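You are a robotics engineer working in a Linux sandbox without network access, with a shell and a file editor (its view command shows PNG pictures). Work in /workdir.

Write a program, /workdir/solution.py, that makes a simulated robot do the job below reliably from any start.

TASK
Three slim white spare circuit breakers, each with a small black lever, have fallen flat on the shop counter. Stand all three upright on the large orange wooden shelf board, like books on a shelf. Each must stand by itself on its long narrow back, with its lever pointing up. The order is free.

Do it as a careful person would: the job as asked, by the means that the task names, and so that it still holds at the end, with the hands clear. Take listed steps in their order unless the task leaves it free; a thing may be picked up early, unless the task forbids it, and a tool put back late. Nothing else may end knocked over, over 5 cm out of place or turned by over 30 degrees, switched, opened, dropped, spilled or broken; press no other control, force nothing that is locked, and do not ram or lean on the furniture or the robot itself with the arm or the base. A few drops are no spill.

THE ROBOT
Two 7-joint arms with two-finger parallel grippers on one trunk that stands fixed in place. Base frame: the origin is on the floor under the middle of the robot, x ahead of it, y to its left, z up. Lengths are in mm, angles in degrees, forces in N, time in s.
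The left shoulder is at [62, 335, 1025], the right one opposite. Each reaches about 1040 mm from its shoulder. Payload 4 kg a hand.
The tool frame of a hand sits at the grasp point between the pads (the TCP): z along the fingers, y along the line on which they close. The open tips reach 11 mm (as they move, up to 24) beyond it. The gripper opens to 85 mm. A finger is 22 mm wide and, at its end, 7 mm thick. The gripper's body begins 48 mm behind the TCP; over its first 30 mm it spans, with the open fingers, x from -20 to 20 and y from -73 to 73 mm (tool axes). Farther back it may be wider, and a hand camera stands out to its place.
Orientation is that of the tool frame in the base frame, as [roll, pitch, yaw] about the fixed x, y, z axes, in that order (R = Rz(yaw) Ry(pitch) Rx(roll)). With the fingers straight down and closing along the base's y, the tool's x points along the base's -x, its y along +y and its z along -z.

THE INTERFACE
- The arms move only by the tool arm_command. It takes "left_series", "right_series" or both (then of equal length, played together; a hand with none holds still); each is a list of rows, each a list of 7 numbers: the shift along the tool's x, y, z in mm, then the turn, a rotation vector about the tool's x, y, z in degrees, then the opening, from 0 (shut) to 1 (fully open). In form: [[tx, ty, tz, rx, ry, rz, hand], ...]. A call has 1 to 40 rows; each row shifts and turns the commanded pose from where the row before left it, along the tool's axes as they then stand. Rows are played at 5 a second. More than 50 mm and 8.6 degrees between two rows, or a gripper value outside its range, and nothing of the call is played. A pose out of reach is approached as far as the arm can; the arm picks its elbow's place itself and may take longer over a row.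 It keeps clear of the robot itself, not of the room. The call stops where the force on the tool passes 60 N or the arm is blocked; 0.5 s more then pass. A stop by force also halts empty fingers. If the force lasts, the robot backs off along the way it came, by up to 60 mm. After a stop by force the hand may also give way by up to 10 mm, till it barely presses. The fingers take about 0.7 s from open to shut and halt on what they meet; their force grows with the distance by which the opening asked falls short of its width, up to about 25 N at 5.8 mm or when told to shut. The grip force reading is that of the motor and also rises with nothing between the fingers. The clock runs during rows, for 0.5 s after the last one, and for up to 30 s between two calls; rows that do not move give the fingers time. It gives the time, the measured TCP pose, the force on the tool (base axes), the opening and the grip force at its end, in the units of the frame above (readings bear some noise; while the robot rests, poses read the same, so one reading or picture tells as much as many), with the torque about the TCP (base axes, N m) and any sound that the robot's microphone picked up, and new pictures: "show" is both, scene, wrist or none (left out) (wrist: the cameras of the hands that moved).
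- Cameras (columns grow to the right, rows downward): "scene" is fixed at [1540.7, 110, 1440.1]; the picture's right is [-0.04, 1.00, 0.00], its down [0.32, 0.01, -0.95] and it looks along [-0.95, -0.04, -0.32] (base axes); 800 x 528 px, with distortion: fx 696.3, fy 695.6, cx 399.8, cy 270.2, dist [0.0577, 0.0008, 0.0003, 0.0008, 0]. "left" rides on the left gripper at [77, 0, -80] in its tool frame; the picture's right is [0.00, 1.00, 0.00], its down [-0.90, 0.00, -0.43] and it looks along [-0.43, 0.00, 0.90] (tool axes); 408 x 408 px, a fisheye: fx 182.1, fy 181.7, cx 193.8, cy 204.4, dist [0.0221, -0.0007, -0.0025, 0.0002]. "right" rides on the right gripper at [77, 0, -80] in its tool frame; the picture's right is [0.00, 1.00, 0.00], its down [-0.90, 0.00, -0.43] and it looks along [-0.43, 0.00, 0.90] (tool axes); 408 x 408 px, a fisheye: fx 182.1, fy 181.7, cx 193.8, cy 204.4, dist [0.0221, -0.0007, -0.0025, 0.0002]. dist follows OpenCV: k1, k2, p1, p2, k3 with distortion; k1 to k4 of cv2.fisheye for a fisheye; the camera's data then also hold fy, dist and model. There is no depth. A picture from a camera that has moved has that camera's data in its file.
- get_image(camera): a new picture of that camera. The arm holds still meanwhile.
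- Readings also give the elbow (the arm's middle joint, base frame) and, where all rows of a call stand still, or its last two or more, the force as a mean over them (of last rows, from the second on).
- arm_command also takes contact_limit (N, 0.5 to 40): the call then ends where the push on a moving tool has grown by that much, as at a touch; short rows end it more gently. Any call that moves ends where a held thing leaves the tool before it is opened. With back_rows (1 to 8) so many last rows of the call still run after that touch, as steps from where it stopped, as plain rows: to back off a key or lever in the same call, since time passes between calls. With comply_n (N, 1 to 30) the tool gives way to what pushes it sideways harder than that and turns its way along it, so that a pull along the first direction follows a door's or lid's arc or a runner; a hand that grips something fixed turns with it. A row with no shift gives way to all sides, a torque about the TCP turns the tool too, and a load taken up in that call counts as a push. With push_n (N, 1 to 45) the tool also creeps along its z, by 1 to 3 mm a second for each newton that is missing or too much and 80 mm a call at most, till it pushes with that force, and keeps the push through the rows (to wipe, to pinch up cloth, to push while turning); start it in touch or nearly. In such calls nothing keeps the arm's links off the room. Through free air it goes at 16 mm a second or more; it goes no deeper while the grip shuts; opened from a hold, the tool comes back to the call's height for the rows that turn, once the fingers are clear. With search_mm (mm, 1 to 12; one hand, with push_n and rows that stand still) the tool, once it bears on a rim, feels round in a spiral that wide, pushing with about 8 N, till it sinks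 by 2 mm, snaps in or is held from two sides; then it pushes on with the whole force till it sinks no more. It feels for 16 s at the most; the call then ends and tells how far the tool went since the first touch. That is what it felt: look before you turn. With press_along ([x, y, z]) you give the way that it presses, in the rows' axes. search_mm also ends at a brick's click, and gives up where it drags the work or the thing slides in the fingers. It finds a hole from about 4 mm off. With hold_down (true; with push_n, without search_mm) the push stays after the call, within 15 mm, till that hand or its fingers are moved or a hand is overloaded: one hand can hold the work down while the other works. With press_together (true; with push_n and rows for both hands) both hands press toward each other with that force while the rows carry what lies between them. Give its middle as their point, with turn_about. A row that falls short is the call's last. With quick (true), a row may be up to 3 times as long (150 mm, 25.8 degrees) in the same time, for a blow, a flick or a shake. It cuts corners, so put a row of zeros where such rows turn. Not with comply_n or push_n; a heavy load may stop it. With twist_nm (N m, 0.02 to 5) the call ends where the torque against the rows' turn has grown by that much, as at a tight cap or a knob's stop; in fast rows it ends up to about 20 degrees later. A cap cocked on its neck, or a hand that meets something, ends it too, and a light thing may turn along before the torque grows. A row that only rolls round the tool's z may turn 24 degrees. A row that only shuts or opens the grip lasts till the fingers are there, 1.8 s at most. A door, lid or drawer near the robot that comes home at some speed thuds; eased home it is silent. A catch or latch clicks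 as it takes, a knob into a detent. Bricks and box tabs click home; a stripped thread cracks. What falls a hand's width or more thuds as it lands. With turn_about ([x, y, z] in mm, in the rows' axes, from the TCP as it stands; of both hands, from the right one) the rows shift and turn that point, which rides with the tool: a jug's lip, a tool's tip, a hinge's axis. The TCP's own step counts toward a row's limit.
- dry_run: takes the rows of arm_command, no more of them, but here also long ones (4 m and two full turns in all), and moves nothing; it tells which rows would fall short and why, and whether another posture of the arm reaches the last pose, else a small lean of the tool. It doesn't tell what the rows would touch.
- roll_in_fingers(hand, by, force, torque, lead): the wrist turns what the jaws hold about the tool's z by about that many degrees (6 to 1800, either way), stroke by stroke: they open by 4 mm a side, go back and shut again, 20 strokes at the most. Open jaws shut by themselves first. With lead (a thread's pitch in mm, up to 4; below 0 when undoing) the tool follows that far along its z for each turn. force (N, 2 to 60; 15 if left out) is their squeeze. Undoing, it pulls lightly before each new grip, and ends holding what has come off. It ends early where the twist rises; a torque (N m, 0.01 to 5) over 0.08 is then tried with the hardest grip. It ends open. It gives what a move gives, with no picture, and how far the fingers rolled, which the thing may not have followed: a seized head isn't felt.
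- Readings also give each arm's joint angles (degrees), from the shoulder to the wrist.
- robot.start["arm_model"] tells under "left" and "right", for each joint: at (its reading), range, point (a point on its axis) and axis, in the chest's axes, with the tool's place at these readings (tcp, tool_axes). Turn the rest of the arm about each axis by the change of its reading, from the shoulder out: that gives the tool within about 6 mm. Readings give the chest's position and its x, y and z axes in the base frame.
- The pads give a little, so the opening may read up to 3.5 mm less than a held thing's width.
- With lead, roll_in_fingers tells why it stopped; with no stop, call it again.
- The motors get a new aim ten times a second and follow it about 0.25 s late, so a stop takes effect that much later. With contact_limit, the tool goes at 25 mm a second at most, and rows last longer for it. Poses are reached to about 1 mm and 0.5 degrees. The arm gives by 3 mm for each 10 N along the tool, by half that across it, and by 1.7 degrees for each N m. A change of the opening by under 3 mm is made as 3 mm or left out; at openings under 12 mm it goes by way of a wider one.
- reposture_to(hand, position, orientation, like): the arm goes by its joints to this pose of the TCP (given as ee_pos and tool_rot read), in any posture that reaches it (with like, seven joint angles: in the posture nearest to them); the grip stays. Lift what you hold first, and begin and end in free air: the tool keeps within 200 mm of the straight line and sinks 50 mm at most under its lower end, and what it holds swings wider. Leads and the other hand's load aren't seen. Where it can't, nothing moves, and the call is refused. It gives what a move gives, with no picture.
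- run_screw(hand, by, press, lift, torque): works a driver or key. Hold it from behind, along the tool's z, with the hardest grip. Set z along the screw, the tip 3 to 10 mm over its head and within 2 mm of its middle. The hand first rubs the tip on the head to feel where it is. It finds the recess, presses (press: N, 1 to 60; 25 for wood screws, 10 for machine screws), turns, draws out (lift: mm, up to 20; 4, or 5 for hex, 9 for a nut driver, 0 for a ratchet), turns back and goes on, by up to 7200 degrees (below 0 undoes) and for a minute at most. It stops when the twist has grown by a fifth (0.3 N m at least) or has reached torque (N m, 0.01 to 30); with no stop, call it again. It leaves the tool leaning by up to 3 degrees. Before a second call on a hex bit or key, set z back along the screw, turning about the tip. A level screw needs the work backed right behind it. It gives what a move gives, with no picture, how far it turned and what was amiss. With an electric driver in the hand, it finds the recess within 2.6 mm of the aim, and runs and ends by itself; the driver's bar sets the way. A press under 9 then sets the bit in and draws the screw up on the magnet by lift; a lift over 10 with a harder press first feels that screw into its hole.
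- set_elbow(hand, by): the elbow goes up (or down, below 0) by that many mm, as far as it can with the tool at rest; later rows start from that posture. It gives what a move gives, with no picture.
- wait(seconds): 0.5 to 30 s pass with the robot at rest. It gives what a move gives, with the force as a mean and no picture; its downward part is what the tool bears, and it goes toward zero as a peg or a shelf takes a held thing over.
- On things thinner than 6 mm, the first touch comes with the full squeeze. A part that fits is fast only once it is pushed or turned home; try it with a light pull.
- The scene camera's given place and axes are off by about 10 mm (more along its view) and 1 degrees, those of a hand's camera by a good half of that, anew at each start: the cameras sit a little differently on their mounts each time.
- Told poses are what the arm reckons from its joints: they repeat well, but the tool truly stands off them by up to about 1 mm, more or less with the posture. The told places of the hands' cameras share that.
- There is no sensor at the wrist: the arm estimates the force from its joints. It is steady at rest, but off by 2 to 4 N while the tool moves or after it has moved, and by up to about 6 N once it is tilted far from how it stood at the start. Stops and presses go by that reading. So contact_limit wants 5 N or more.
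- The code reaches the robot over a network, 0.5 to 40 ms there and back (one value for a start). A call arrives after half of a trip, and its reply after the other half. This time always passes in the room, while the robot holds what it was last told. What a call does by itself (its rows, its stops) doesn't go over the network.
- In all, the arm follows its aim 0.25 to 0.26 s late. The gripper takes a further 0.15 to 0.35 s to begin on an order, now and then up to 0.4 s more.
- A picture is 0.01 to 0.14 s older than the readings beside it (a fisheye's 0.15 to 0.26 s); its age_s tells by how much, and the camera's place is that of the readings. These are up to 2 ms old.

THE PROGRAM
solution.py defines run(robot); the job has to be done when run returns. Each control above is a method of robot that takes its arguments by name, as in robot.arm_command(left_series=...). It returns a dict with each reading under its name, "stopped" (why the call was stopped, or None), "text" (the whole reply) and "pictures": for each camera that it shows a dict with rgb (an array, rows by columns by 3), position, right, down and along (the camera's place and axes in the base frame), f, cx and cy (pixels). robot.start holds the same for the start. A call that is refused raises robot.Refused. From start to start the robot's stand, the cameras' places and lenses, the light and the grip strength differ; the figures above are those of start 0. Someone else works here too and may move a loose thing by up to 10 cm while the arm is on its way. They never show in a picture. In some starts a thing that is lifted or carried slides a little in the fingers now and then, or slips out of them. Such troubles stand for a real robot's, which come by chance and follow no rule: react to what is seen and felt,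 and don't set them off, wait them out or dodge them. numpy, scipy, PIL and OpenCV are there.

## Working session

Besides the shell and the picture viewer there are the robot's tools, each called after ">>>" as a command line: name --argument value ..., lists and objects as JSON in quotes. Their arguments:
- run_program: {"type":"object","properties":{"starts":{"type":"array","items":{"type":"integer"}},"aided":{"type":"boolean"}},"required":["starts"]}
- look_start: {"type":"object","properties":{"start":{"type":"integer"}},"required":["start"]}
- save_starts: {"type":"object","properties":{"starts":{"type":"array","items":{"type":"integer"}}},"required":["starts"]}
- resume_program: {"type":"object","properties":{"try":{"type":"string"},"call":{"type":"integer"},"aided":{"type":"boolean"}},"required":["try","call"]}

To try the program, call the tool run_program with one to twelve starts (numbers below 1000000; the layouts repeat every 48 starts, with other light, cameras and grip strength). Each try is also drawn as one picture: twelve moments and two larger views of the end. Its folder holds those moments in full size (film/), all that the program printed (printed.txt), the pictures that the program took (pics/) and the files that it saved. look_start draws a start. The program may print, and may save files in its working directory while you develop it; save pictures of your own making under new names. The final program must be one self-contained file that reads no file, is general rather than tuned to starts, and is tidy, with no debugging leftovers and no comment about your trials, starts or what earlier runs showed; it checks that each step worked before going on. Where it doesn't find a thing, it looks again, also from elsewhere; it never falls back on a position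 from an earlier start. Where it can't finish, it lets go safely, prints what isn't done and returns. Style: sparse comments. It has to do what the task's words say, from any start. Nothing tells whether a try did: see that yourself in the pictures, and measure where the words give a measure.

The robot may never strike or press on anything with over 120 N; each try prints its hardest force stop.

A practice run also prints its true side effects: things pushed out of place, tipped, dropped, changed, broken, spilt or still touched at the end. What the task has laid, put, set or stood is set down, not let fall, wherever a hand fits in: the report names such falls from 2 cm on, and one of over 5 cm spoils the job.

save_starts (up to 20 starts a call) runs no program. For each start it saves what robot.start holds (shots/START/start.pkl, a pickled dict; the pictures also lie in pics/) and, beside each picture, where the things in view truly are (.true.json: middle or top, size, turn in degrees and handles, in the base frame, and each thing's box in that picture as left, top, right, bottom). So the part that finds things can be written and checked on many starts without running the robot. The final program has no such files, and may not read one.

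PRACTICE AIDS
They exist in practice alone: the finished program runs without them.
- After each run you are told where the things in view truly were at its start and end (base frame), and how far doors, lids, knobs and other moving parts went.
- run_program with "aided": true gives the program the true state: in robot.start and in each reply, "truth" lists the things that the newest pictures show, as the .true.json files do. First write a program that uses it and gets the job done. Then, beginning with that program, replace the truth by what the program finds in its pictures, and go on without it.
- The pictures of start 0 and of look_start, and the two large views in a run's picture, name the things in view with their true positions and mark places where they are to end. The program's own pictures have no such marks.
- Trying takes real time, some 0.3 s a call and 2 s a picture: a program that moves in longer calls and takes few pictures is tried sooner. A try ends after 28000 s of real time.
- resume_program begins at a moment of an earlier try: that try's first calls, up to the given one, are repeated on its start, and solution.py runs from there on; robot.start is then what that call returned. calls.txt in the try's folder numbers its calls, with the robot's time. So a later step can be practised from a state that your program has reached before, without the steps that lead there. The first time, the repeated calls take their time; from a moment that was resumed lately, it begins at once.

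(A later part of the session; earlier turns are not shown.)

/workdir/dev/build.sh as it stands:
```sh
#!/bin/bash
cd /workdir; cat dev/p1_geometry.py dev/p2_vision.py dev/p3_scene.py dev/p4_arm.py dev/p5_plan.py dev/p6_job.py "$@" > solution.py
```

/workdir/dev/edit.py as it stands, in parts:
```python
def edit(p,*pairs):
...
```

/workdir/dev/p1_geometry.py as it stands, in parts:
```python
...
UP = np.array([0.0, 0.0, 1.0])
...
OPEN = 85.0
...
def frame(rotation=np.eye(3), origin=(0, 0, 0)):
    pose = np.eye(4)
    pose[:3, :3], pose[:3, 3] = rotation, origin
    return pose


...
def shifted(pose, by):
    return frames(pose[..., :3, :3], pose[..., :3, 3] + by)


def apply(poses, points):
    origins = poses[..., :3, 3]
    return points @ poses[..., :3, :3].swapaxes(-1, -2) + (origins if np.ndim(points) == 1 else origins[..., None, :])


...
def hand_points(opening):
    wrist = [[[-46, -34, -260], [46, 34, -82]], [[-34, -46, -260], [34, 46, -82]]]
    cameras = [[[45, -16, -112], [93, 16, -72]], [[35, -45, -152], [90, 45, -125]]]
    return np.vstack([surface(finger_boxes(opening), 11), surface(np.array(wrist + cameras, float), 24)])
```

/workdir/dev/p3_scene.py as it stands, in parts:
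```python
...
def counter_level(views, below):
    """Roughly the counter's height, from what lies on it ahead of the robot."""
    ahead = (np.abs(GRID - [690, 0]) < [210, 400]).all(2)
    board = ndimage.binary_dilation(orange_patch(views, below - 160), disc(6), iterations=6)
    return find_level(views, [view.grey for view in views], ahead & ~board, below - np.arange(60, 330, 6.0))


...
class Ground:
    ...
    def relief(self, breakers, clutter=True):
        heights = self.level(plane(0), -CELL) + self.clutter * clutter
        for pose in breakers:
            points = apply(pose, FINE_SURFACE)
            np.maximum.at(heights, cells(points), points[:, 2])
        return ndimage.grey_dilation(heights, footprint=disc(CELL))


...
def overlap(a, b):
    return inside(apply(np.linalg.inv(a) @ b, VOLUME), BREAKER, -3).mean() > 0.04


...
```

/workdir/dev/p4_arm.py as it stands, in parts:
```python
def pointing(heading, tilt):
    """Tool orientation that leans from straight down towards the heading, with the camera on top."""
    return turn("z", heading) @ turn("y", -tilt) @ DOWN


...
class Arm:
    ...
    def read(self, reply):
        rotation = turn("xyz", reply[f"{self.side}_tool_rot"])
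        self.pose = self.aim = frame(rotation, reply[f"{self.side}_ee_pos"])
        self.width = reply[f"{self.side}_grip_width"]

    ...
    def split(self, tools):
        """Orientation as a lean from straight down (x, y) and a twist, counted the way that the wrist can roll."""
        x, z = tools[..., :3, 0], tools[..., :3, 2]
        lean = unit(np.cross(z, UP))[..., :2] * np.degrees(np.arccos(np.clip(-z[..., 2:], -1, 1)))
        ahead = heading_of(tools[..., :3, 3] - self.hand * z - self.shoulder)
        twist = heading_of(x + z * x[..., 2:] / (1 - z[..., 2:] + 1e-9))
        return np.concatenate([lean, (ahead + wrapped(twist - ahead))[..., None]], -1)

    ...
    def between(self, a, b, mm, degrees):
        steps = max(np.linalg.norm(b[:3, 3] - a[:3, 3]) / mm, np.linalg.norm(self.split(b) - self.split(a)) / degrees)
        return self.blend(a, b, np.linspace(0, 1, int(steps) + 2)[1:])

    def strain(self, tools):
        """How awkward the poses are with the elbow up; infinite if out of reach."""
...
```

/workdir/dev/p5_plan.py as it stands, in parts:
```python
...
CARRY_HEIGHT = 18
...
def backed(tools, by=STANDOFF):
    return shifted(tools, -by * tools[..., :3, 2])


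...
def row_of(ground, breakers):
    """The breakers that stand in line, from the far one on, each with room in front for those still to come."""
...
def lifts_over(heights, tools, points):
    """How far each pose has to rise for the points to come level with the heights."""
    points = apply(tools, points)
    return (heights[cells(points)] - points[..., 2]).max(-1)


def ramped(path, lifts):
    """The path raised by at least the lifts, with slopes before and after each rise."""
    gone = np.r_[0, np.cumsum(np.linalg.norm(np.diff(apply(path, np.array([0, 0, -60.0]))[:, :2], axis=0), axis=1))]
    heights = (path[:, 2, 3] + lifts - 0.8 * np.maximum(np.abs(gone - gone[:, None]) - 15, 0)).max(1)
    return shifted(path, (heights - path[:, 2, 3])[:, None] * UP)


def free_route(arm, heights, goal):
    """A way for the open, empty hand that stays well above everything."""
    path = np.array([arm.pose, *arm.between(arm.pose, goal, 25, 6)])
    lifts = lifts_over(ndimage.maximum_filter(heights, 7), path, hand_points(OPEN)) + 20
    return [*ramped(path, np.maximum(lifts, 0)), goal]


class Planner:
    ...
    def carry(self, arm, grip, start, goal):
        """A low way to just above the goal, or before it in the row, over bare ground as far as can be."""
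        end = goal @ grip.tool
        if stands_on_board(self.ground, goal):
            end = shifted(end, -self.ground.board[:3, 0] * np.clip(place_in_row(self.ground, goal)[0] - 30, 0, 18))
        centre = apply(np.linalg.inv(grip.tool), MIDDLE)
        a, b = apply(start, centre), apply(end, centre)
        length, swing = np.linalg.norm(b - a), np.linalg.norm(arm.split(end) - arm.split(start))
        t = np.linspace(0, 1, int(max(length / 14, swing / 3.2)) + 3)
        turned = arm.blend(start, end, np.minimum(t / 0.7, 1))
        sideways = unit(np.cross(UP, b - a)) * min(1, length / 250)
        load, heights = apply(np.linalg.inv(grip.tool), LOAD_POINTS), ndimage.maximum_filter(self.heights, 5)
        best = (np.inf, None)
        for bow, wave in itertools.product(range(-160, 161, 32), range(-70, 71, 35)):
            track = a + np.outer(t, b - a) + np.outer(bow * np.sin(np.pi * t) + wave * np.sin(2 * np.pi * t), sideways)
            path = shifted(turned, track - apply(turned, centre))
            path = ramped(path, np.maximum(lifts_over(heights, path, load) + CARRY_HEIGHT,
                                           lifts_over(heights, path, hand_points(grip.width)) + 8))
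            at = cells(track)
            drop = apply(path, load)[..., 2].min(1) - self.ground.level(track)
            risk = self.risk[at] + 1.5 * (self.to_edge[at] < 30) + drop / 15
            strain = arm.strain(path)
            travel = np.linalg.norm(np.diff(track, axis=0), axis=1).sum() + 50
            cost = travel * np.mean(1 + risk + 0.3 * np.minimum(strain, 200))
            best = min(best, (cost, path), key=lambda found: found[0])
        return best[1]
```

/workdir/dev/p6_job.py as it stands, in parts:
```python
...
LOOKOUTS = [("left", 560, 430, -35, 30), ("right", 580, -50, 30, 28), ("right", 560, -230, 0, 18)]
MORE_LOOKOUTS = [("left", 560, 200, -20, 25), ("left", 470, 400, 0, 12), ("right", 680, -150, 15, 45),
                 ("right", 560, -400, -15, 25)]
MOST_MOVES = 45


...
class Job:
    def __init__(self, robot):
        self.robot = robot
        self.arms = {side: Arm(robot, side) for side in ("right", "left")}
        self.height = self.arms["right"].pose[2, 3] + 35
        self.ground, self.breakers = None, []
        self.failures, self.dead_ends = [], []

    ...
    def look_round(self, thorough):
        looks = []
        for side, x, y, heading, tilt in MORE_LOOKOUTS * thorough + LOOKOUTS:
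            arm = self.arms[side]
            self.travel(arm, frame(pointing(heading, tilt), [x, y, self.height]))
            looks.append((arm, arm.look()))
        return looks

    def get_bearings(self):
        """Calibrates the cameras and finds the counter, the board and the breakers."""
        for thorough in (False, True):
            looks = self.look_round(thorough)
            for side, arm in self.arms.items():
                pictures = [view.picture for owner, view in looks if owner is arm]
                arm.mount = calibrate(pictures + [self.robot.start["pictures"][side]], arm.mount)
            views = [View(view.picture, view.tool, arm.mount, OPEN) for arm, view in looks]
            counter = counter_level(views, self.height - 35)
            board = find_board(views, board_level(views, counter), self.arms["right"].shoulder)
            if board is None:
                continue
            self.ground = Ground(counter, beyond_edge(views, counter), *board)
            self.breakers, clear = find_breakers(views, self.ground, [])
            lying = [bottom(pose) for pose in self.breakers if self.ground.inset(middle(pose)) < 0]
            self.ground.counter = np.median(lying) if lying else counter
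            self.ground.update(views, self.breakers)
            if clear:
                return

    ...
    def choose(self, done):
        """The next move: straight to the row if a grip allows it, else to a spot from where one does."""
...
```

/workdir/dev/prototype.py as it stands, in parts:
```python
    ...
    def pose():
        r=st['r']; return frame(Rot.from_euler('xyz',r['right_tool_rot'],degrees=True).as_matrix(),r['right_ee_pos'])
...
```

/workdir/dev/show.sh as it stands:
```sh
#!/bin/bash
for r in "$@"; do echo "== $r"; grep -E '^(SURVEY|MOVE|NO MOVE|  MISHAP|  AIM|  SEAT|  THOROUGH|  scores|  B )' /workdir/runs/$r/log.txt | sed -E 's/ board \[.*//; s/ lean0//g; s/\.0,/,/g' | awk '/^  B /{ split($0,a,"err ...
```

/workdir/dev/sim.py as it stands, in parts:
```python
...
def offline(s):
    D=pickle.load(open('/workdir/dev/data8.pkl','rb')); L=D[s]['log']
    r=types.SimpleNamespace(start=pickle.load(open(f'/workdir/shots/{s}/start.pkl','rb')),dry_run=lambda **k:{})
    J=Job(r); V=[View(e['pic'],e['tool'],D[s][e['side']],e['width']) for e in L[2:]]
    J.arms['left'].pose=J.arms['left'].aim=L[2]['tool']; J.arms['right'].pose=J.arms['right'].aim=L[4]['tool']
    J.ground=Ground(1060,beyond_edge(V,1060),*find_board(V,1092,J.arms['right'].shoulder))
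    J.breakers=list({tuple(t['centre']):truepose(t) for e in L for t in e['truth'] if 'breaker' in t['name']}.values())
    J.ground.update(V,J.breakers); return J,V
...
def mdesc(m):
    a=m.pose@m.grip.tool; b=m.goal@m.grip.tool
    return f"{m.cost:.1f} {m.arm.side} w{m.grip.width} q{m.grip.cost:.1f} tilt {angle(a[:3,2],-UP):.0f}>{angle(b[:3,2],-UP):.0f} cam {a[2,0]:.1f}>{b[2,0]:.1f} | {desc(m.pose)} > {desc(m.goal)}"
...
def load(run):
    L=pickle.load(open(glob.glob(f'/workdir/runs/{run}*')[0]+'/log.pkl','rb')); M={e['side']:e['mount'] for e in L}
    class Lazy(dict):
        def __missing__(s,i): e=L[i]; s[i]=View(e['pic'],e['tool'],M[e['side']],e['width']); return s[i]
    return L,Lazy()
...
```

View /workdir/runs/016_start105/film.png

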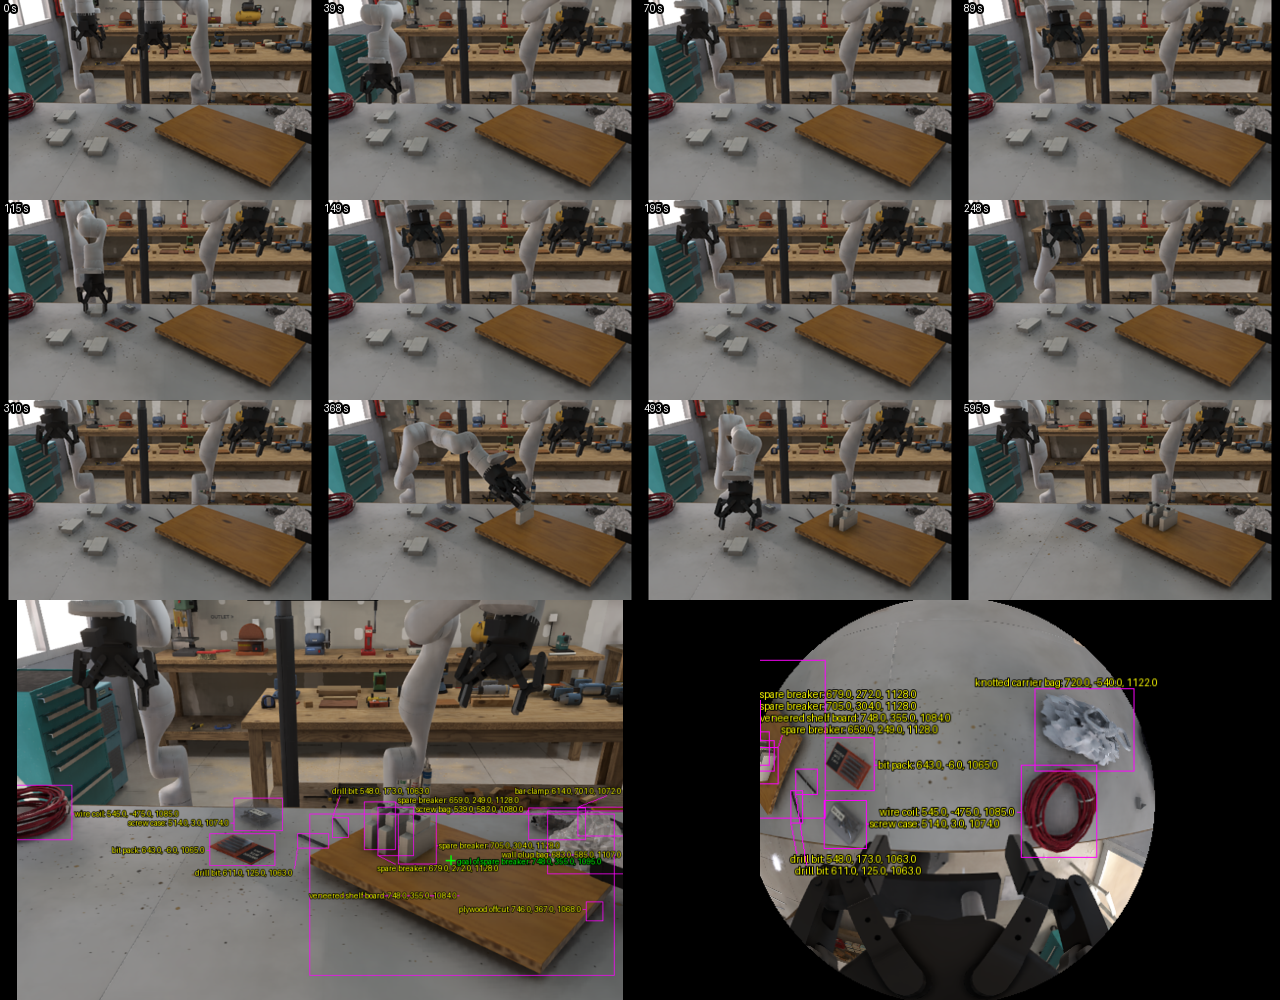

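```bash
cd /workdir && grep -n -B4 -A2 "AIM #[0-9]* none" runs/016_start105/log.txt | cut -c1-220 | head -70; dev/show.sh 016_start109 | grep -v scores
```

```text
30-    70 r [560, -230, 1308] t18 e0.0/0.0 w84.8 q[14, 23, 2, 30, 3, 110, -11] F[-0.9, -2.0, -0.8] elbow [222.0, -294.0, 1411.8]
31-MOVE 1s done0 c5.8 right w44 q1.3 tilt 30>60 cam -0.5>0.9 | flat+ [580.3, -169.9, 1069.0] h-86 lean0 b1060.0 > up+ [704.0, 304.4, 1120.7] h-130 lean0 b1090.7
32-    72 r [566, -232, 1306] t16 e172.4/72.6 w84.8 q[5, 29, -10, 19, 1, 117, -34] F[0.1, -1.0, -0.7] 
33-    74 r [565, -232, 1305] t16 e172.0/69.8 w84.8 q[4, 29, -10, 19, 0, 117, -37] F[-0.2, -1.5, -0.7] 
34:  AIM #7 none []
35-    77 r [581, -50, 1308] t28 e1.0/0.5 w84.8 q[23, 28, -15, 27, 10, 98, -1] F[-0.7, -1.9, -1.1] 
36-    80 r [560, -230, 1308] t18 e0.7/0.2 w84.8 q[11, 24, -8, 29, 9, 110, -13] F[-0.7, -1.4, -0.4] 
--
42-    82 r [561, -230, 1308] t18 e0.0/0.0 w84.8 q[11, 24, -8, 29, 9, 110, -13] F[-0.7, -1.5, -0.5] elbow [228.0, -303.9, 1410.0]
43-MOVE 1s done0 c6.6 right w44 q1.1 tilt 15>75 cam -0.3>1.0 | flat+ [580.9, -169.9, 1069.0] h-86 lean0 b1060.0 > up+ [704.4, 304.0, 1120.7] h-130 lean0 b1090.7
44-    84 r [564, -228, 1307] t15 e168.6/72.9 w84.8 q[11, 29, -1, 18, 0, 118, -29] F[-0.6, -2.3, 0.4] 
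45-    85 r [564, -228, 1306] t15 e167.5/70.3 w84.8 q[10, 28, -1, 20, -1, 117, -31] F[-0.6, -2.2, 0.9] 
46:  AIM #10 none []
47-    89 r [580, -50, 1307] t28 e1.6/0.3 w84.8 q[25, 27, -8, 28, 4, 97, 0] F[-1.0, -3.8, -0.1] 
48-    92 r [560, -230, 1309] t18 e0.2/0.2 w84.8 q[13, 24, -1, 28, 5, 110, -12] F[-0.6, -0.7, -0.2] 
--
73-    128 r [560, -230, 1309] t18 e0.0/0.0 w85.1 q[13, 24, -1, 28, 5, 111, -12] F[-0.2, -1.1, -1.7] elbow [228.1, -296.0, 1409.1]
74-MOVE 0s done0 c5.7 right w44 q1.3 tilt 30>60 cam -0.5>0.9 | flat+ [545.9, -120.4, 1069.0] h-90 lean0 b1060.0 > up+ [704.3, 304.7, 1120.7] h-130 lean0 b1090.7
75-    131 r [553, -213, 1306] t17 e173.3/59.4 w85.1 q[1, 29, -22, 20, 3, 117, -55] F[-0.9, -2.7, -0.2] 
76-    132 r [550, -206, 1305] t19 e171.8/44.9 w85.1 q[-3, 31, -32, 20, 4, 117, -71] F[1.1, -3.1, -1.4] 
77:  AIM #17 none []
78-    137 r [580, -51, 1308] t28 e0.9/0.2 w85.1 q[17, 29, -35, 28, 23, 98, -5] F[-0.7, -4.0, -1.4] 
79-    140 r [560, -229, 1309] t18 e1.2/0.4 w85.1 q[5, 26, -27, 27, 21, 112, -17] F[0.3, -0.7, -1.3] 
--
85-    142 r [560, -229, 1309] t18 e0.0/0.0 w85.1 q[5, 26, -27, 27, 21, 112, -17] F[0.3, -0.7, -1.3] elbow [240.0, -320.2, 1405.0]
86-MOVE 1s done0 c6.5 right w44 q1.1 tilt 15>75 cam -0.3>1.0 | flat+ [545.8, -120.5, 1069.0] h-90 lean0 b1060.0 > up+ [704.0, 304.2, 1120.7] h-130 lean0 b1090.7
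87-    145 r [556, -216, 1308] t15 e174.8/74.4 w85.1 q[13, 28, 0, 21, 0, 117, -32] F[-1.5, -2.6, 0.1] 
88-    146 r [554, -213, 1306] t14 e172.3/68.6 w85.1 q[12, 28, 0, 20, -2, 118, -38] F[-1.2, -1.7, 0.3] 
89:  AIM #20 none []
90-    149 r [579, -50, 1309] t28 e0.7/0.3 w85.1 q[25, 26, -8, 29, 4, 96, 0] F[0.2, -4.6, -2.4] 
91-    152 r [560, -230, 1309] t18 e0.4/0.2 w85.1 q[13, 24, 0, 28, 5, 110, -11] F[-0.1, -1.0, -0.8] 
--
118-    195 r [560, -230, 1308] t18 e0.0/0.0 w85.1 q[13, 23, 0, 29, 5, 110, -12] F[-0.3, -2.1, 0.0] elbow [224.1, -296.1, 1410.9]
119-MOVE 1s done0 c6.0 right w44 q1.3 tilt 30>60 cam -0.5>0.9 | flat+ [715.4, -144.8, 1069.0] h-107 lean0 b1060.0 > up+ [704.5, 304.1, 1120.7] h-130 lean0 b1090.7
120-    203 r [689, -208, 1205] t29 e70.7/3.3 w85.1 q[-1, 51, 47, 2, -78, 115, -118] F[-0.8, -3.5, 0.6] 
121-    205 r [692, -208, 1204] t30 e69.9/1.3 w85.1 q[-1, 51, 47, 3, -78, 115, -119] F[-0.4, -3.7, -0.4] 
122:  AIM #27 none []
123-    211 r [581, -50, 1308] t28 e1.4/0.4 w85.1 q[49, 34, 84, 29, -62, 108, 17] F[-0.9, -3.0, 0.2] 
124-    214 r [560, -230, 1309] t18 e0.3/0.1 w85.1 q[37, 31, 83, 30, -49, 118, 6] F[-0.8, -1.9, -0.2] 
--
170-    293 r [559, -230, 1308] t18 e0.0/0.0 w85.1 q[16, 23, 7, 29, 0, 110, -10] F[-0.1, -1.5, 0.3] elbow [222.9, -289.1, 1410.9]
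171-MOVE 1s done0 c7.5 right w44 q1.1 tilt 15>75 cam -0.3>1.0 | flat+ [672.9, -179.9, 1069.0] h-99 lean0 b1060.0 > up+ [704.2, 304.0, 1120.7] h-130 lean0 b1090.7
172-    296 r [586, -230, 1294] t15 e173.0/76.3 w85.1 q[9, 32, -3, 16, 1, 117, -38] F[-0.6, -2.6, 0.7] 
173-    296 r [588, -230, 1292] t15 e170.3/73.5 w85.1 q[9, 33, -3, 14, 0, 118, -40] F[-0.4, -1.8, 0.5] 
174:  AIM #38 none []
175-    300 r [580, -50, 1308] t28 e0.9/0.4 w85.1 q[24, 27, -10, 29, 6, 97, 0] F[-0.3, -4.3, -1.1] 
176-    303 r [560, -230, 1309] t18 e0.4/0.4 w85.1 q[12, 24, -3, 28, 6, 111, -12] F[-0.2, -0.8, -1.5] 
== 016_start109
SURVEY #3 15s counter 1061.0
MOVE 6s done0 c9.0 right w65 q0.7 tilt 15>15 cam 0.3>0.3 | flat+ [601.8, -229.7, 1070.0] h-90 b1061.0 > flat+ [570, -144, 1070.0] h-90 b1061.0
  AIM #4 flat+ [600.5, -229.9, 1070.1] h-90 b1061.1 
SURVEY #7 2s counter 1061.0
MOVE 0s done0 c5.7 right w44 q1.3 tilt 30>60 cam -0.5>0.9 | flat+ [570.5, -143.7, 1070.0] h-90 b1061.0 > up+ [706.1, 306.1, 1123.3] h-130 b1093.3
  AIM #8 none []
SURVEY #11 9s counter 1061.0
MOVE 5s done0 c9.0 right w65 q0.7 tilt 15>15 cam 0.3>0.3 | flat+ [517.4, -217.1, 1070.0] h-89 b1061.0 > flat+ [570, -144, 1070.0] h-90 b1061.0
  AIM #12 flat+ [517.1, -216.5, 1069.2] h-89 b1060.2 
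SURVEY #15 2s counter 1061.0
MOVE 0s done0 c6.5 right w44 q1.1 tilt 15>75 cam -0.3>1.0 | flat+ [569.2, -143.8, 1070.0] h-90 b1061.0 > up+ [706.5, 306.3, 1123.3] h-130 b1093.3
  AIM #15 none []
SURVEY #18 2s counter 1061.0
MOVE 5s done0 c9.0 right w65 q0.7 tilt 15>15 cam 0.3>0.3 | flat+ [569.1, -143.7, 1070.0] h-89 b1061.0 > flat+ [618, -168, 1070.0] h-90 b1061.0
  AIM #19 flat+ [568.9, -143.9, 1070.4] h-89 b1061.4 
SURVEY #22 2s counter 1061.0
MOVE 5s done0 c9.2 right w65 q0.7 tilt 15>15 cam 0.3>0.3 | flat+ [618.4, -168.5, 1070.0] h-90 b1061.0 > flat+ [618, -168, 1070.0] h-120 b1061.0
  AIM #23 flat+ [618.6, -168, 1071.2] h-90 b1062.2 
SURVEY #26 2s counter 1061.0
MOVE 4s done0 c9.1 right w65 q0.7 tilt 15>15 cam 0.3>0.3 | flat+ [616.7, -167.1, 1070.0] h-119 b1061.0 > flat+ [570, -168, 1070.0] h-120 b1061.0
  AIM #27 flat+ [616.8, -167.7, 1070.0] h-119 b1061.0 
SURVEY #30 1s counter 1061.0
MOVE 4s done0 c9.3 right w44 q1.1 tilt 15>15 cam 0.3>0.3 | flat+ [569.6, -166.6, 1070.0] h-121 b1061.0 > flat+ [570, -144, 1070.0] h150 b1061.0
  AIM #31 flat+ [568.8, -165.9, 1070.2] h-120 b1061.2 
SURVEY #34 1s counter 1061.0
MOVE 0s done0 c5.4 left w44 q1.3 tilt 45>45 cam 0.7>-0.7 | flat+ [570.7, -142.7, 1070.0] h150 b1061.0 > up+ [705.9, 306.3, 1123.3] h-130 b1093.3
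  AIM #35 flat+ [569.4, -143.3, 1069.7] h150 b1060.7 
  SEAT #36 up+ [694.9, 292.4, 1141.6] h-130 lean1 b1111.4 
  SEAT #37 up+ [706, 306.5, 1123.0] h-130 lean1 b1092.8 
SURVEY #40 1s counter 1061.0
MOVE 3s done1 c8.9 right w65 q0.8 tilt 30>30 cam 0.5>0.5 | flat+ [751.6, -189.5, 1070.0] h-90 b1061.0 > flat+ [690, -144, 1070.0] h-105 b1061.0
  AIM #41 flat+ [750.4, -190, 1070.3] h-90 b1061.3 
SURVEY #44 2s counter 1061.0
MOVE 0s done1 c5.6 right w44 q1.3 tilt 30>60 cam -0.5>0.9 | flat+ [691.9, -144.9, 1070.0] h-105 b1061.0 > up+ [686.1, 282.5, 1123.3] h-130 b1093.3
  AIM #45 flat+ [691.1, -144.7, 1068.6] h-104 b1059.6 
  SEAT #46 up+ [673.2, 267.9, 1145.3] h-130 lean1 b1115.1 
  SEAT #47 up+ [686.6, 282.1, 1123.4] h-130 lean1 b1093.3 
SURVEY #50 2s counter 1061.0
MOVE 1s done2 c9.0 right w65 q0.9 tilt 45>45 cam 0.7>0.7 | flat+ [800.9, -49.1, 1070.0] h-90 b1061.0 > flat+ [690, -144, 1070.0] h-105 b1061.0
  AIM #51 flat+ [799.8, -50.1, 1069.2] h-90 b1060.2 
SURVEY #54 2s counter 1061.0
MOVE 0s done2 c5.5 right w44 q1.3 tilt 30>60 cam -0.5>0.9 | flat+ [691.4, -143.9, 1070.0] h-105 b1061.0 > up+ [666.2, 257.5, 1123.3] h-130 b1093.3
  AIM #55 flat+ [691, -144.7, 1068.2] h-105 b1059.2 
  SEAT #56 up+ [654.1, 243.2, 1139.5] h-130 b1109.4 
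  SEAT #57 up+ [666.3, 256.8, 1121.5] h-130 lean1 b1091.3 
SURVEY #60 2s counter 1061.0
```

```bash
cd /workdir && python - <<'EOF'
import pickle,numpy as np
for s in range(0,48):
    d=pickle.load(open(f'shots/{s}/start.pkl','rb'))
    if s<16 or s%4==1: print(s, d['right_ee_pos'], d['left_ee_pos'], d['chest position'])
print(d['arm_model']['right']['range'])
EOF
grep -h "SURVEY #" runs/016_start*/log.txt | head -0; for s in 100 101 102 103 104 105 106 107 108 109 110 111; do echo -n "$s "; sed -n 3p runs/016_start$s/log.txt | cut -c1-110; done; cat dev/sim.py | head -80; cat dev/t10.py
```

```text
0 [322.3, -194.0, 1247.1] [349.7, 139.5, 1246.4] [0.0, -0.1, 1024.8]
1 [343.4, -153.7, 1247.0] [346.0, 147.7, 1247.2] [-0.0, -0.0, 1024.8]
2 [318.1, -201.1, 1246.9] [372.6, 52.8, 1247.0] [-0.0, 0.1, 1024.8]
3 [339.0, -163.2, 1246.2] [355.1, 123.6, 1246.3] [-0.1, 0.2, 1024.7]
4 [320.4, -197.2, 1247.0] [362.0, 101.8, 1246.9] [-0.0, -0.0, 1024.8]
5 [329.7, -180.9, 1247.1] [349.5, 140.9, 1274.6] [0.1, 0.2, 1024.9]
6 [314.0, -207.0, 1246.9] [360.5, 107.5, 1247.7] [0.1, -0.1, 1024.8]
7 [313.2, -207.3, 1246.9] [367.6, 81.1, 1247.0] [-0.1, -0.0, 1024.7]
8 [345.9, -150.3, 1247.1] [366.2, 87.0, 1247.0] [-0.1, 0.1, 1024.8]
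9 [344.8, -150.3, 1277.3] [343.0, 153.9, 1247.1] [0.0, 0.1, 1024.6]
10 [297.3, -231.2, 1246.9] [371.9, 57.7, 1246.8] [-0.1, -0.0, 1024.8]
11 [341.8, -156.9, 1247.1] [350.7, 135.9, 1246.9] [0.2, 0.1, 1024.6]
12 [341.7, -156.6, 1277.6] [351.3, 134.8, 1247.0] [0.0, -0.1, 1024.9]
13 [353.8, -127.8, 1247.1] [341.9, 157.3, 1246.9] [0.1, -0.0, 1024.9]
14 [297.2, -230.6, 1246.9] [365.1, 90.7, 1247.2] [-0.2, 0.0, 1024.8]
15 [314.1, -207.1, 1247.4] [359.2, 111.6, 1246.3] [0.1, -0.0, 1024.9]
17 [348.9, -141.8, 1246.8] [360.9, 106.1, 1247.4] [-0.1, -0.1, 1024.8]
21 [333.4, -174.4, 1246.9] [355.5, 123.7, 1247.3] [0.1, 0.2, 1024.9]
25 [298.7, -229.2, 1246.9] [371.0, 61.5, 1247.6] [0.0, 0.0, 1024.8]
29 [334.5, -170.5, 1246.7] [359.4, 110.9, 1246.5] [-0.0, 0.1, 1024.7]
33 [315.5, -205.2, 1246.9] [352.0, 132.0, 1247.0] [0.1, 0.0, 1024.7]
37 [319.1, -199.1, 1246.9] [359.8, 110.3, 1246.9] [0.0, 0.1, 1024.7]
41 [321.8, -194.8, 1247.1] [365.1, 91.5, 1247.0] [0.0, -0.1, 1024.9]
45 [311.3, -210.7, 1275.6] [367.4, 82.7, 1246.8] [-0.1, 0.0, 1024.9]
[[-175.0, 175.0], [-126.0, 126.0], [-175.0, 175.0], [2.0, 145.0], [-175.0, 175.0], [-117.0, 117.0], [-175.0, 175.0]]
100     13 r [559, -230, 1281] t18 e1.2/0.4 w85.2 q[26, 20, 25, 41, -8, 102, -6] F[-0.3, 1.0, -1.4] 
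101     13 r [560, -231, 1282] t18 e0.8/0.0 w85.1 q[26, 20, 25, 41, -8, 103, -6] F[-1.4, 1.6, -0.8] 
102     13 r [560, -231, 1308] t18 e0.8/0.4 w85.3 q[23, 23, 25, 31, -10, 110, -6] F[-1.2, 1.9, -2.8] 
103     13 r [559, -230, 1281] t18 e0.9/0.2 w85.2 q[25, 20, 23, 42, -7, 102, -7] F[0.9, 0.2, 0.8] 
104     13 r [560, -230, 1281] t18 e0.5/0.1 w85.2 q[25, 20, 24, 41, -7, 102, -7] F[1.8, -0.1, 1.0] 
105     13 r [560, -230, 1308] t18 e0.8/0.4 w85.1 q[23, 23, 25, 30, -10, 110, -6] F[-0.6, -1.2, -0.9] 
106     14 r [560, -231, 1283] t18 e0.9/0.3 w85.2 q[46, 31, 87, 42, -45, 111, 11] F[-0.7, 0.3, 1.7] 
107     13 r [560, -230, 1282] t18 e0.5/0.3 w85.2 q[25, 20, 24, 41, -7, 102, -6] F[-0.8, 0.4, 0.6] 
108     13 r [560, -230, 1281] t18 e0.8/0.3 w85.1 q[25, 20, 24, 41, -7, 102, -6] F[1.4, 0.8, -2.2] 
109     13 r [560, -230, 1283] t18 e0.8/0.3 w85.3 q[26, 20, 24, 41, -7, 102, -6] F[-2.0, 1.1, -0.4] 
110     14 r [559, -230, 1313] t18 e1.2/0.3 w85.3 q[22, 24, 25, 28, -10, 111, -7] F[-0.5, 0.0, -1.2] 
111     13 r [559, -231, 1281] t18 e1.4/0.4 w85.1 q[27, 20, 27, 42, -8, 102, -6] F[0.1, 0.3, 1.6] 
exec(open('/workdir/dev/lib.py').read()); exec(open('/workdir/solution.py').read())
import types
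def offline(s):
    D=pickle.load(open('/workdir/dev/data8.pkl','rb')); L=D[s]['log']
    r=types.SimpleNamespace(start=pickle.load(open(f'/workdir/shots/{s}/start.pkl','rb')),dry_run=lambda **k:{})
    J=Job(r); V=[View(e['pic'],e['tool'],D[s][e['side']],e['width']) for e in L[2:]]
    J.arms['left'].pose=J.arms['left'].aim=L[2]['tool']; J.arms['right'].pose=J.arms['right'].aim=L[4]['tool']
    J.ground=Ground(1060,beyond_edge(V,1060),*find_board(V,1092,J.arms['right'].shoulder))
    J.breakers=list({tuple(t['centre']):truepose(t) for e in L for t in e['truth'] if 'breaker' in t['name']}.values())
    J.ground.update(V,J.breakers); return J,V
def angle(a,b): return np.degrees(np.arccos(np.clip(unit(a)@unit(b),-1,1)))
def desc(P):
    k=np.abs(P[2,:3]).argmax(); return f"{['end','flat','up'][k]}{'+' if P[2,k]>0 else '-'} {middle(P).round().astype(int)} {heading_of(P[:3,2 if k!=2 else 1]):.0f}"
def mdesc(m):
    a=m.pose@m.grip.tool; b=m.goal@m.grip.tool
    return f"{m.cost:.1f} {m.arm.side} w{m.grip.width} q{m.grip.cost:.1f} tilt {angle(a[:3,2],-UP):.0f}>{angle(b[:3,2],-UP):.0f} cam {a[2,0]:.1f}>{b[2,0]:.1f} | {desc(m.pose)} > {desc(m.goal)}"
def mapim(J,paths=()):
    H=J.ground.relief(J.breakers)-1060; im=cv2.applyColorMap((np.sqrt(H.clip(0,140)/140)*255).astype('u1'),cv2.COLORMAP_JET)[...,::-1].copy(); im[J.ground.off]//=3
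    for p in paths:
        i,j=cells(p); im[i,j]=255
    return im[::-1,::-1][40:240,80:440]
def load(run):
    L=pickle.load(open(glob.glob(f'/workdir/runs/{run}*')[0]+'/log.pkl','rb')); M={e['side']:e['mount'] for e in L}
    class Lazy(dict):
        def __missing__(s,i): e=L[i]; s[i]=View(e['pic'],e['tool'],M[e['side']],e['width']); return s[i]
    return L,Lazy()
def truths(L,idx): return list({tuple(t['centre']):t for i in idx for t in L[i]['truth'] if 'breaker' in t['name']}.values())
exec(open('dev/sim.py').read())
ims=[]
for s in range(4):
    J,V=offline(s); print('start',s)
    for k in range(7):
        done=row_of(J.ground,J.breakers)
        if len(done)==3: break
        t0=time.time(); m=J.choose(done); t1=time.time()
        if m is None: print('no move'); break
        path=m.planner.carry(m.arm,m.grip,m.pose@m.grip.tool,m.goal); P=path@np.linalg.inv(m.grip.tool)
        print('  ',mdesc(m),'n',len(path),'maxh %.0f'%max(bottom(p)-1060 for p in P),'strain %.1f'%m.arm.strain(path).max(),'%.1fs'%(t1-t0))
        if k<5: ims.append(mapim(J,[middle(P)]))
        J.breakers=[b for b in J.breakers if not overlap(b,m.pose)]+[m.goal]
    ims+= [ims[0]*0]*(-len(ims)%5)
sheet(ims,5)
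```

```bash
cd /workdir && python - <<'EOF'
import glob,re
# all moves that ended far from their goal without a stop reason
n=0;tot=0
for f in sorted(glob.glob('runs/01[3-6]_start*/log.txt')):
    L=open(f).read().split('\n')
    for i,l in enumerate(L):
        m=re.match(r'\s+\d+ [rl] \[.*?\] t\d+ e([\d.]+)/([\d.]+) w\S+ q(\[.*?\]) F\[.*?\] ?(.*)',l)
        if m:
            tot+=1
            if (float(m[1])>8 or float(m[2])>4) and not m[4].strip():
                n+=1; print(f.split('/')[1], l[:110].strip(), '<<', L[i-1][:12].strip())
print(n,tot)
EOF
```

```text
015_start35 452 r [692, 9, 1131] t46 e8.1/0.0 w20.1 q[37, 26, 16, 75, -15, 34, 11] F[1.0, -0.3, -1.7] << 450 r [7
015_start35 818 r [563, -165, 1206] t1 e138.7/79.1 w85.2 q[20, 36, 8, 26, -6, 117, 89] F[1.9, 1.7, 0.0] << 817 r [5
015_start35 820 r [561, -166, 1219] t3 e133.4/78.3 w85.2 q[20, 35, 8, 25, -6, 118, 88] F[1.3, -0.4, -1.4] << 818 r [5
015_start35 821 r [561, -166, 1221] t3 e88.2/105.3 w85.2 q[18, 35, -1, 25, 0, 117, 87] F[0.5, -1.0, -1.5] << 820 r [5
015_start35 821 r [561, -166, 1223] t3 e87.0/105.3 w85.2 q[18, 35, 0, 24, 0, 118, 87] F[1.3, -1.0, -1.5] << 821 r [5
016_start101 73 r [570, -231, 1273] t12 e132.4/42.1 w84.8 q[4, 31, -12, 22, 0, 117, -64] F[-0.4, 1.9, -1.2] << MOVE 0s done
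016_start101 74 r [570, -232, 1272] t13 e131.7/36.2 w84.8 q[4, 32, -7, 21, -5, 118, -69] F[-1.1, 2.4, -0.9] << 73 r [57
016_start105 72 r [566, -232, 1306] t16 e172.4/72.6 w84.8 q[5, 29, -10, 19, 1, 117, -34] F[0.1, -1.0, -0.7] << MOVE 1s done
016_start105 74 r [565, -232, 1305] t16 e172.0/69.8 w84.8 q[4, 29, -10, 19, 0, 117, -37] F[-0.2, -1.5, -0.7] << 72 r [56
016_start105 84 r [564, -228, 1307] t15 e168.6/72.9 w84.8 q[11, 29, -1, 18, 0, 118, -29] F[-0.6, -2.3, 0.4] << MOVE 1s done
016_start105 85 r [564, -228, 1306] t15 e167.5/70.3 w84.8 q[10, 28, -1, 20, -1, 117, -31] F[-0.6, -2.2, 0.9] << 84 r [56
016_start105 131 r [553, -213, 1306] t17 e173.3/59.4 w85.1 q[1, 29, -22, 20, 3, 117, -55] F[-0.9, -2.7, -0.2] << MOVE 0s done
016_start105 132 r [550, -206, 1305] t19 e171.8/44.9 w85.1 q[-3, 31, -32, 20, 4, 117, -71] F[1.1, -3.1, -1.4] << 131 r [5
016_start105 145 r [556, -216, 1308] t15 e174.8/74.4 w85.1 q[13, 28, 0, 21, 0, 117, -32] F[-1.5, -2.6, 0.1] << MOVE 1s done
016_start105 146 r [554, -213, 1306] t14 e172.3/68.6 w85.1 q[12, 28, 0, 20, -2, 118, -38] F[-1.2, -1.7, 0.3] << 145 r [5
016_start105 203 r [689, -208, 1205] t29 e70.7/3.3 w85.1 q[-1, 51, 47, 2, -78, 115, -118] F[-0.8, -3.5, 0.6] << MOVE 1s done
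016_start105 205 r [692, -208, 1204] t30 e69.9/1.3 w85.1 q[-1, 51, 47, 3, -78, 115, -119] F[-0.4, -3.7, -0.4] << 203 r [6
016_start105 296 r [586, -230, 1294] t15 e173.0/76.3 w85.1 q[9, 32, -3, 16, 1, 117, -38] F[-0.6, -2.6, 0.7] << MOVE 1s done
016_start105 296 r [588, -230, 1292] t15 e170.3/73.5 w85.1 q[9, 33, -3, 14, 0, 118, -40] F[-0.4, -1.8, 0.5] << 296 r [5
016_start109 128 r [564, -210, 1278] t12 e139.1/44.7 w85.3 q[8, 31, -5, 21, -4, 118, -62] F[0.1, -0.3, 0.9] << MOVE 0s done
016_start109 129 r [564, -208, 1277] t12 e137.0/39.0 w85.3 q[6, 31, -14, 21, 1, 117, -69] F[1.4, -0.1, 1.5] << 128 r [5
21 4361
```

```bash
cd /workdir && cp -r dev /tmp/dev_backup_016 2>/dev/null; cat dev/edit.py; cat > /tmp/e.py <<'EOF'
exec(open('/workdir/dev/edit.py').read())
edit('p5_plan.py',
('''def ramped(path, lifts):
    """The path raised by at least the lifts, with slopes before and after each rise."""
    gone = np.r_[0, np.cumsum(np.linalg.norm(np.diff(apply(path, np.array([0, 0, -60.0]))[:, :2], axis=0), axis=1))]
    heights = (path[:, 2, 3] + lifts - 0.8 * np.maximum(np.abs(gone - gone[:, None]) - 15, 0)).max(1)
    return shifted(path, (heights - path[:, 2, 3])[:, None] * UP)
''','''def ramped(path, lifts):
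    """Shifts that raise the path by at least the lifts, with slopes before and after each rise."""
    gone = np.r_[0, np.cumsum(np.linalg.norm(np.diff(apply(path, np.array([0, 0, -60.0]))[:, :2], axis=0), axis=1))]
    heights = (path[:, 2, 3] + lifts - 0.8 * np.maximum(np.abs(gone - gone[:, None]) - 15, 0)).max(1)
    return (heights - path[:, 2, 3])[:, None] * UP
'''),
('''    """A way for the open, empty hand that stays well above everything."""
''','''    """A way for the open, empty hand that clears everything, and runs as high as the arm easily manages."""
'''),
('''    return [*ramped(path, np.maximum(lifts, 0)), goal]
''','''    low, high = np.maximum(ramped(path, lifts), 0), ramped(path, np.maximum(lifts, 0))
    routes = [shifted(path, low + share * (high - low)) for share in (1, 0.7, 0.4, 0)]
    return [*min(routes, key=lambda route: np.clip(arm.strain(route), 1, 99).mean()), goal]
'''),
('''            path = ramped(path, np.maximum(lifts_over(heights, path, load) + CARRY_HEIGHT,
                                           lifts_over(heights, path, hand_points(grip.width)) + 8))
''','''            path = shifted(path, ramped(path, np.maximum(lifts_over(heights, path, load) + CARRY_HEIGHT,
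                                                         lifts_over(heights, path, hand_points(grip.width)) + 8)))
'''))
edit('p6_job.py',
('''MOST_MOVES = 45
''','''LOOKOUT_HEIGHT = 220
MOST_MOVES = 45
'''),
('''        self.height = self.arms["right"].pose[2, 3] + 35
''','''        self.start_height = min(arm.pose[2, 3] for arm in self.arms.values())
'''),
('''        looks = []
        for side, x, y, heading, tilt in MORE''','''        looks, height = [], self.ground.counter + LOOKOUT_HEIGHT if self.ground else self.start_height + 35
        for side, x, y, heading, tilt in MORE'''),
('[x, y, self.height]','[x, y, height]'),
('counter_level(views, self.height - 35)','counter_level(views, self.start_height)'))
EOF
python /tmp/e.py && dev/build.sh && cat > dev/t27.py <<'EOF'
exec(open('dev/sim.py').read())
def show(tag,arm,H,goal):
    path = np.array([arm.pose, *arm.between(arm.pose, goal, 25, 6)])
    lifts = lifts_over(ndimage.maximum_filter(H, 7), path, hand_points(OPEN)) + 20
    low, high = np.maximum(ramped(path, lifts), 0), ramped(path, np.maximum(lifts, 0))
    r=np.array(free_route(arm,H,goal))[:-1]
    st=[arm.strain(shifted(path, low + s * (high - low))).max() for s in (1,.7,.4,0)]
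    k=(high-low)[:,2].argmax(); share=(r[k,2,3]-path[k,2,3]-low[k,2])/((high-low)[k,2]+1e-9)
    print('     ',tag,'max strain',np.round(st,1),'share %.1f'%share,'endlift %.0f'%low[-1,2],'clear %.0f'%-lifts_over(H,r,hand_points(OPEN)).max())
for s in range(4):
    J,V=offline(s); print('start',s)
    look=[frame(pointing(h,t),[x,y,1280]) for _,x,y,h,t in LOOKOUTS]
    print([round(float(J.arms[l[0]].strain(frame(pointing(l[3],l[4]),[l[1],l[2],1280]))),2) for l in LOOKOUTS+MORE_LOOKOUTS])
    for k in range(7):
        done=row_of(J.ground,J.breakers)
        if len(done)==3: break
        J.arms['right'].pose=J.arms['right'].aim=look[2]; J.arms['left'].pose=J.arms['left'].aim=look[0]
        m=J.choose(done); print('  ',mdesc(m))
        show('go  ',m.arm,J.ground.relief(J.breakers),backed(m.pose@m.grip.tool))
        J.breakers=[b for b in J.breakers if not overlap(b,m.pose)]+[m.goal]
        m.arm.pose=backed(m.goal@m.grip.tool)
        show('back',m.arm,J.ground.relief(J.breakers),look[1 if m.arm.side=='right' else 0])
EOF
python dev/t27.py
```

```text
def edit(p,*pairs):
    p='/workdir/dev/'+p; s=open(p).read()
    for a,b in pairs:
        if isinstance(a,tuple):
            i=s.index(a[0]); j=s.index(a[1],i) if a[1] else len(s); s=s[:i]+b+s[j:]
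        else:
            assert a in s,(p,a); s=s.replace(a,b)
    open(p,'w').write(s)
start 0
[0.11, 0.19, 0.49, 0.0, 0.58, 0.0, 0.0]
   8.8 right w65 q0.7 tilt 15>15 cam 0.3>0.3 | flat+ [ 650 -280 1069] -90 > flat+ [ 642 -216 1069] -105
      go   max strain [0.7 0.5 0.5 0.5] share 1.0 endlift 0 clear 124
      back max strain [0.3 0.2 0.2 0.2] share 1.0 endlift 0 clear 76
   5.5 right w44 q1.3 tilt 30>60 cam -0.5>0.9 | flat+ [ 642 -216 1069] -105 > up+ [ 756  256 1122] -130
      go   max strain [0.7 0.5 0.5 0.5] share 1.0 endlift 52 clear 55
      back max strain [0.2 0.2 0.2 0.2] share 1.0 endlift 0 clear 84
   9.0 right w65 q0.8 tilt 30>30 cam 0.5>0.5 | flat+ [ 800 -240 1069] -90 > flat+ [ 666 -216 1069] -105
      go   max strain [0.5 0.5 0.5 0.5] share 1.0 endlift 0 clear 62
      back max strain [0.2 0.2 0.2 0.2] share 1.0 endlift 0 clear 89
   5.3 right w44 q1.3 tilt 30>60 cam -0.5>0.9 | flat+ [ 666 -216 1069] -105 > up+ [ 735  232 1122] -130
      go   max strain [0.9 0.8 0.8 0.8] share 1.0 endlift 52 clear 41
      back max strain [0.2 0.2 0.2 0.2] share 1.0 endlift 0 clear 85
   9.2 right w65 q0.9 tilt 45>45 cam 0.7>0.7 | flat+ [ 850 -100 1069] -90 > flat+ [ 666 -216 1069] -105
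      go   max strain [0.5 0.5 0.5 0.5] share 1.0 endlift 0 clear 54
      back max strain [0.2 0.2 0.2 0.2] share 1.0 endlift 0 clear 103
   5.3 right w44 q1.3 tilt 30>60 cam -0.5>0.9 | flat+ [ 666 -216 1069] -105 > up+ [ 714  207 1122] -130
      go   max strain [0.9 0.8 0.8 0.8] share 1.0 endlift 52 clear 41
      back max strain [0.2 0.2 0.2 0.2] share 1.0 endlift 0 clear 86
start 1
[0.11, 0.19, 0.49, 0.0, 0.58, 0.0, 0.0]
   5.9 right w44 q1.3 tilt 30>60 cam -0.5>0.9 | flat+ [ 600 -230 1069] -90 > up+ [ 707  306 1122] -130
      go   max strain [inf 1.2 0.7 0.5] share 0.4 endlift 0 clear 85
      back max strain [0.2 0.2 0.2 0.2] share 1.0 endlift 0 clear 83
   8.9 right w65 q0.8 tilt 30>30 cam 0.5>0.5 | flat+ [ 750 -190 1069] -90 > flat+ [ 666 -168 1069] -105
      go   max strain [0.5 0.5 0.5 0.5] share 1.0 endlift 0 clear 82
      back max strain [0.2 0.2 0.2 0.2] share 1.0 endlift 0 clear 123
   5.5 right w44 q1.3 tilt 30>60 cam -0.5>0.9 | flat+ [ 666 -168 1069] -105 > up+ [ 686  282 1122] -130
      go   max strain [1.1 0.6 0.5 0.5] share 0.7 endlift 0 clear 111
      back max strain [0.2 0.2 0.2 0.2] share 1.0 endlift 0 clear 84
   9.1 right w65 q0.9 tilt 45>45 cam 0.7>0.7 | flat+ [ 800  -50 1069] -90 > flat+ [ 690 -144 1069] -105
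      go   max strain [0.5 0.5 0.5 0.5] share 1.0 endlift 0 clear 54
      back max strain [0.2 0.2 0.2 0.2] share 1.0 endlift 0 clear 132
   5.4 right w44 q1.3 tilt 30>60 cam -0.5>0.9 | flat+ [ 690 -144 1069] -105 > up+ [ 666  257 1122] -130
      go   max strain [1.3 0.8 0.5 0.5] share 0.7 endlift 0 clear 100
      back max strain [0.2 0.2 0.2 0.2] share 1.0 endlift 0 clear 85
start 2
[0.1, 0.18, 0.48, 0.0, 0.58, 0.0, 0.0]
   6.8 right w44 q1.1 tilt 15>75 cam -0.3>1.0 | flat+ [ 600 -330 1069] -90 > up+ [ 707  205 1122] -130
      go   max strain [1.2 1.1 0.9 0.8] share 0.4 endlift 0 clear 60
      back max strain [1.2 1.2 1.2 1.2] share 1.0 endlift 0 clear 72
   8.7 right w65 q0.9 tilt 45>45 cam 0.7>0.7 | flat+ [ 800 -150 1069] -90 > flat+ [ 762 -168 1069] -120
      go   max strain [0.5 0.5 0.5 0.5] share 1.0 endlift 0 clear 58
      back max strain [0.3 0.2 0.2 0.2] share 1.0 endlift 0 clear 90
   5.5 right w44 q1.3 tilt 45>45 cam -0.7>0.7 | flat+ [ 762 -168 1069] -120 > up+ [ 686  180 1122] -130
      go   max strain [0.5 0.5 0.5 0.5] share 1.0 endlift 0 clear 66
      back max strain [0.2 0.2 0.2 0.2] share 1.0 endlift 0 clear 99
   8.7 right w65 q0.8 tilt 30>30 cam 0.5>0.5 | flat+ [ 750 -290 1069] -90 > flat+ [ 714 -240 1069] -105
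      go   max strain [0.5 0.5 0.5 0.5] share 1.0 endlift 0 clear 79
      back max strain [0.2 0.2 0.2 0.2] share 1.0 endlift 0 clear 63
   5.4 right w44 q1.3 tilt 45>45 cam -0.7>0.7 | flat+ [ 714 -240 1069] -105 > up+ [ 666  156 1122] -130
      go   max strain [0.5 0.5 0.5 0.5] share 1.0 endlift 0 clear 64
      back max strain [0.2 0.2 0.2 0.2] share 1.0 endlift 0 clear 101
start 3
[0.11, 0.19, 0.5, 0.0, 0.58, 0.0, 0.0]
   6.6 right w44 q1.1 tilt 15>75 cam -0.3>1.0 | flat+ [ 600 -280 1069] -90 > up+ [ 707  256 1122] -130
      go   max strain [inf 1.6 1.  0.5] share 0.0 endlift 0 clear 55
      back max strain [1.2 1.2 1.2 1.2] share 1.0 endlift 0 clear 70
   8.7 right w65 q0.8 tilt 30>30 cam 0.5>0.5 | flat+ [ 750 -240 1069] -90 > flat+ [ 666 -216 1069] -105
      go   max strain [0.5 0.5 0.5 0.5] share 1.0 endlift 0 clear 85
      back max strain [0.2 0.2 0.2 0.2] share 1.0 endlift 0 clear 89
   5.3 right w44 q1.3 tilt 30>60 cam -0.5>0.9 | flat+ [ 666 -216 1069] -105 > up+ [ 686  232 1122] -130
      go   max strain [0.9 0.6 0.5 0.5] share 1.0 endlift 0 clear 115
      back max strain [0.2 0.2 0.2 0.2] share 1.0 endlift 0 clear 86
   8.8 right w65 q0.9 tilt 45>45 cam 0.7>0.7 | flat+ [ 800 -100 1069] -90 > flat+ [ 738 -144 1069] -105
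      go   max strain [0.5 0.5 0.5 0.5] share 1.0 endlift 0 clear 56
      back max strain [0.2 0.2 0.2 0.2] share 1.0 endlift 0 clear 111
   5.4 right w44 q1.3 tilt 45>45 cam -0.7>0.7 | flat+ [ 738 -144 1069] -105 > up+ [ 665  207 1122] -130
      go   max strain [0.6 0.5 0.5 0.5] share 1.0 endlift 0 clear 82
      back max strain [0.2 0.2 0.2 0.2] share 1.0 endlift 0 clear 98
```

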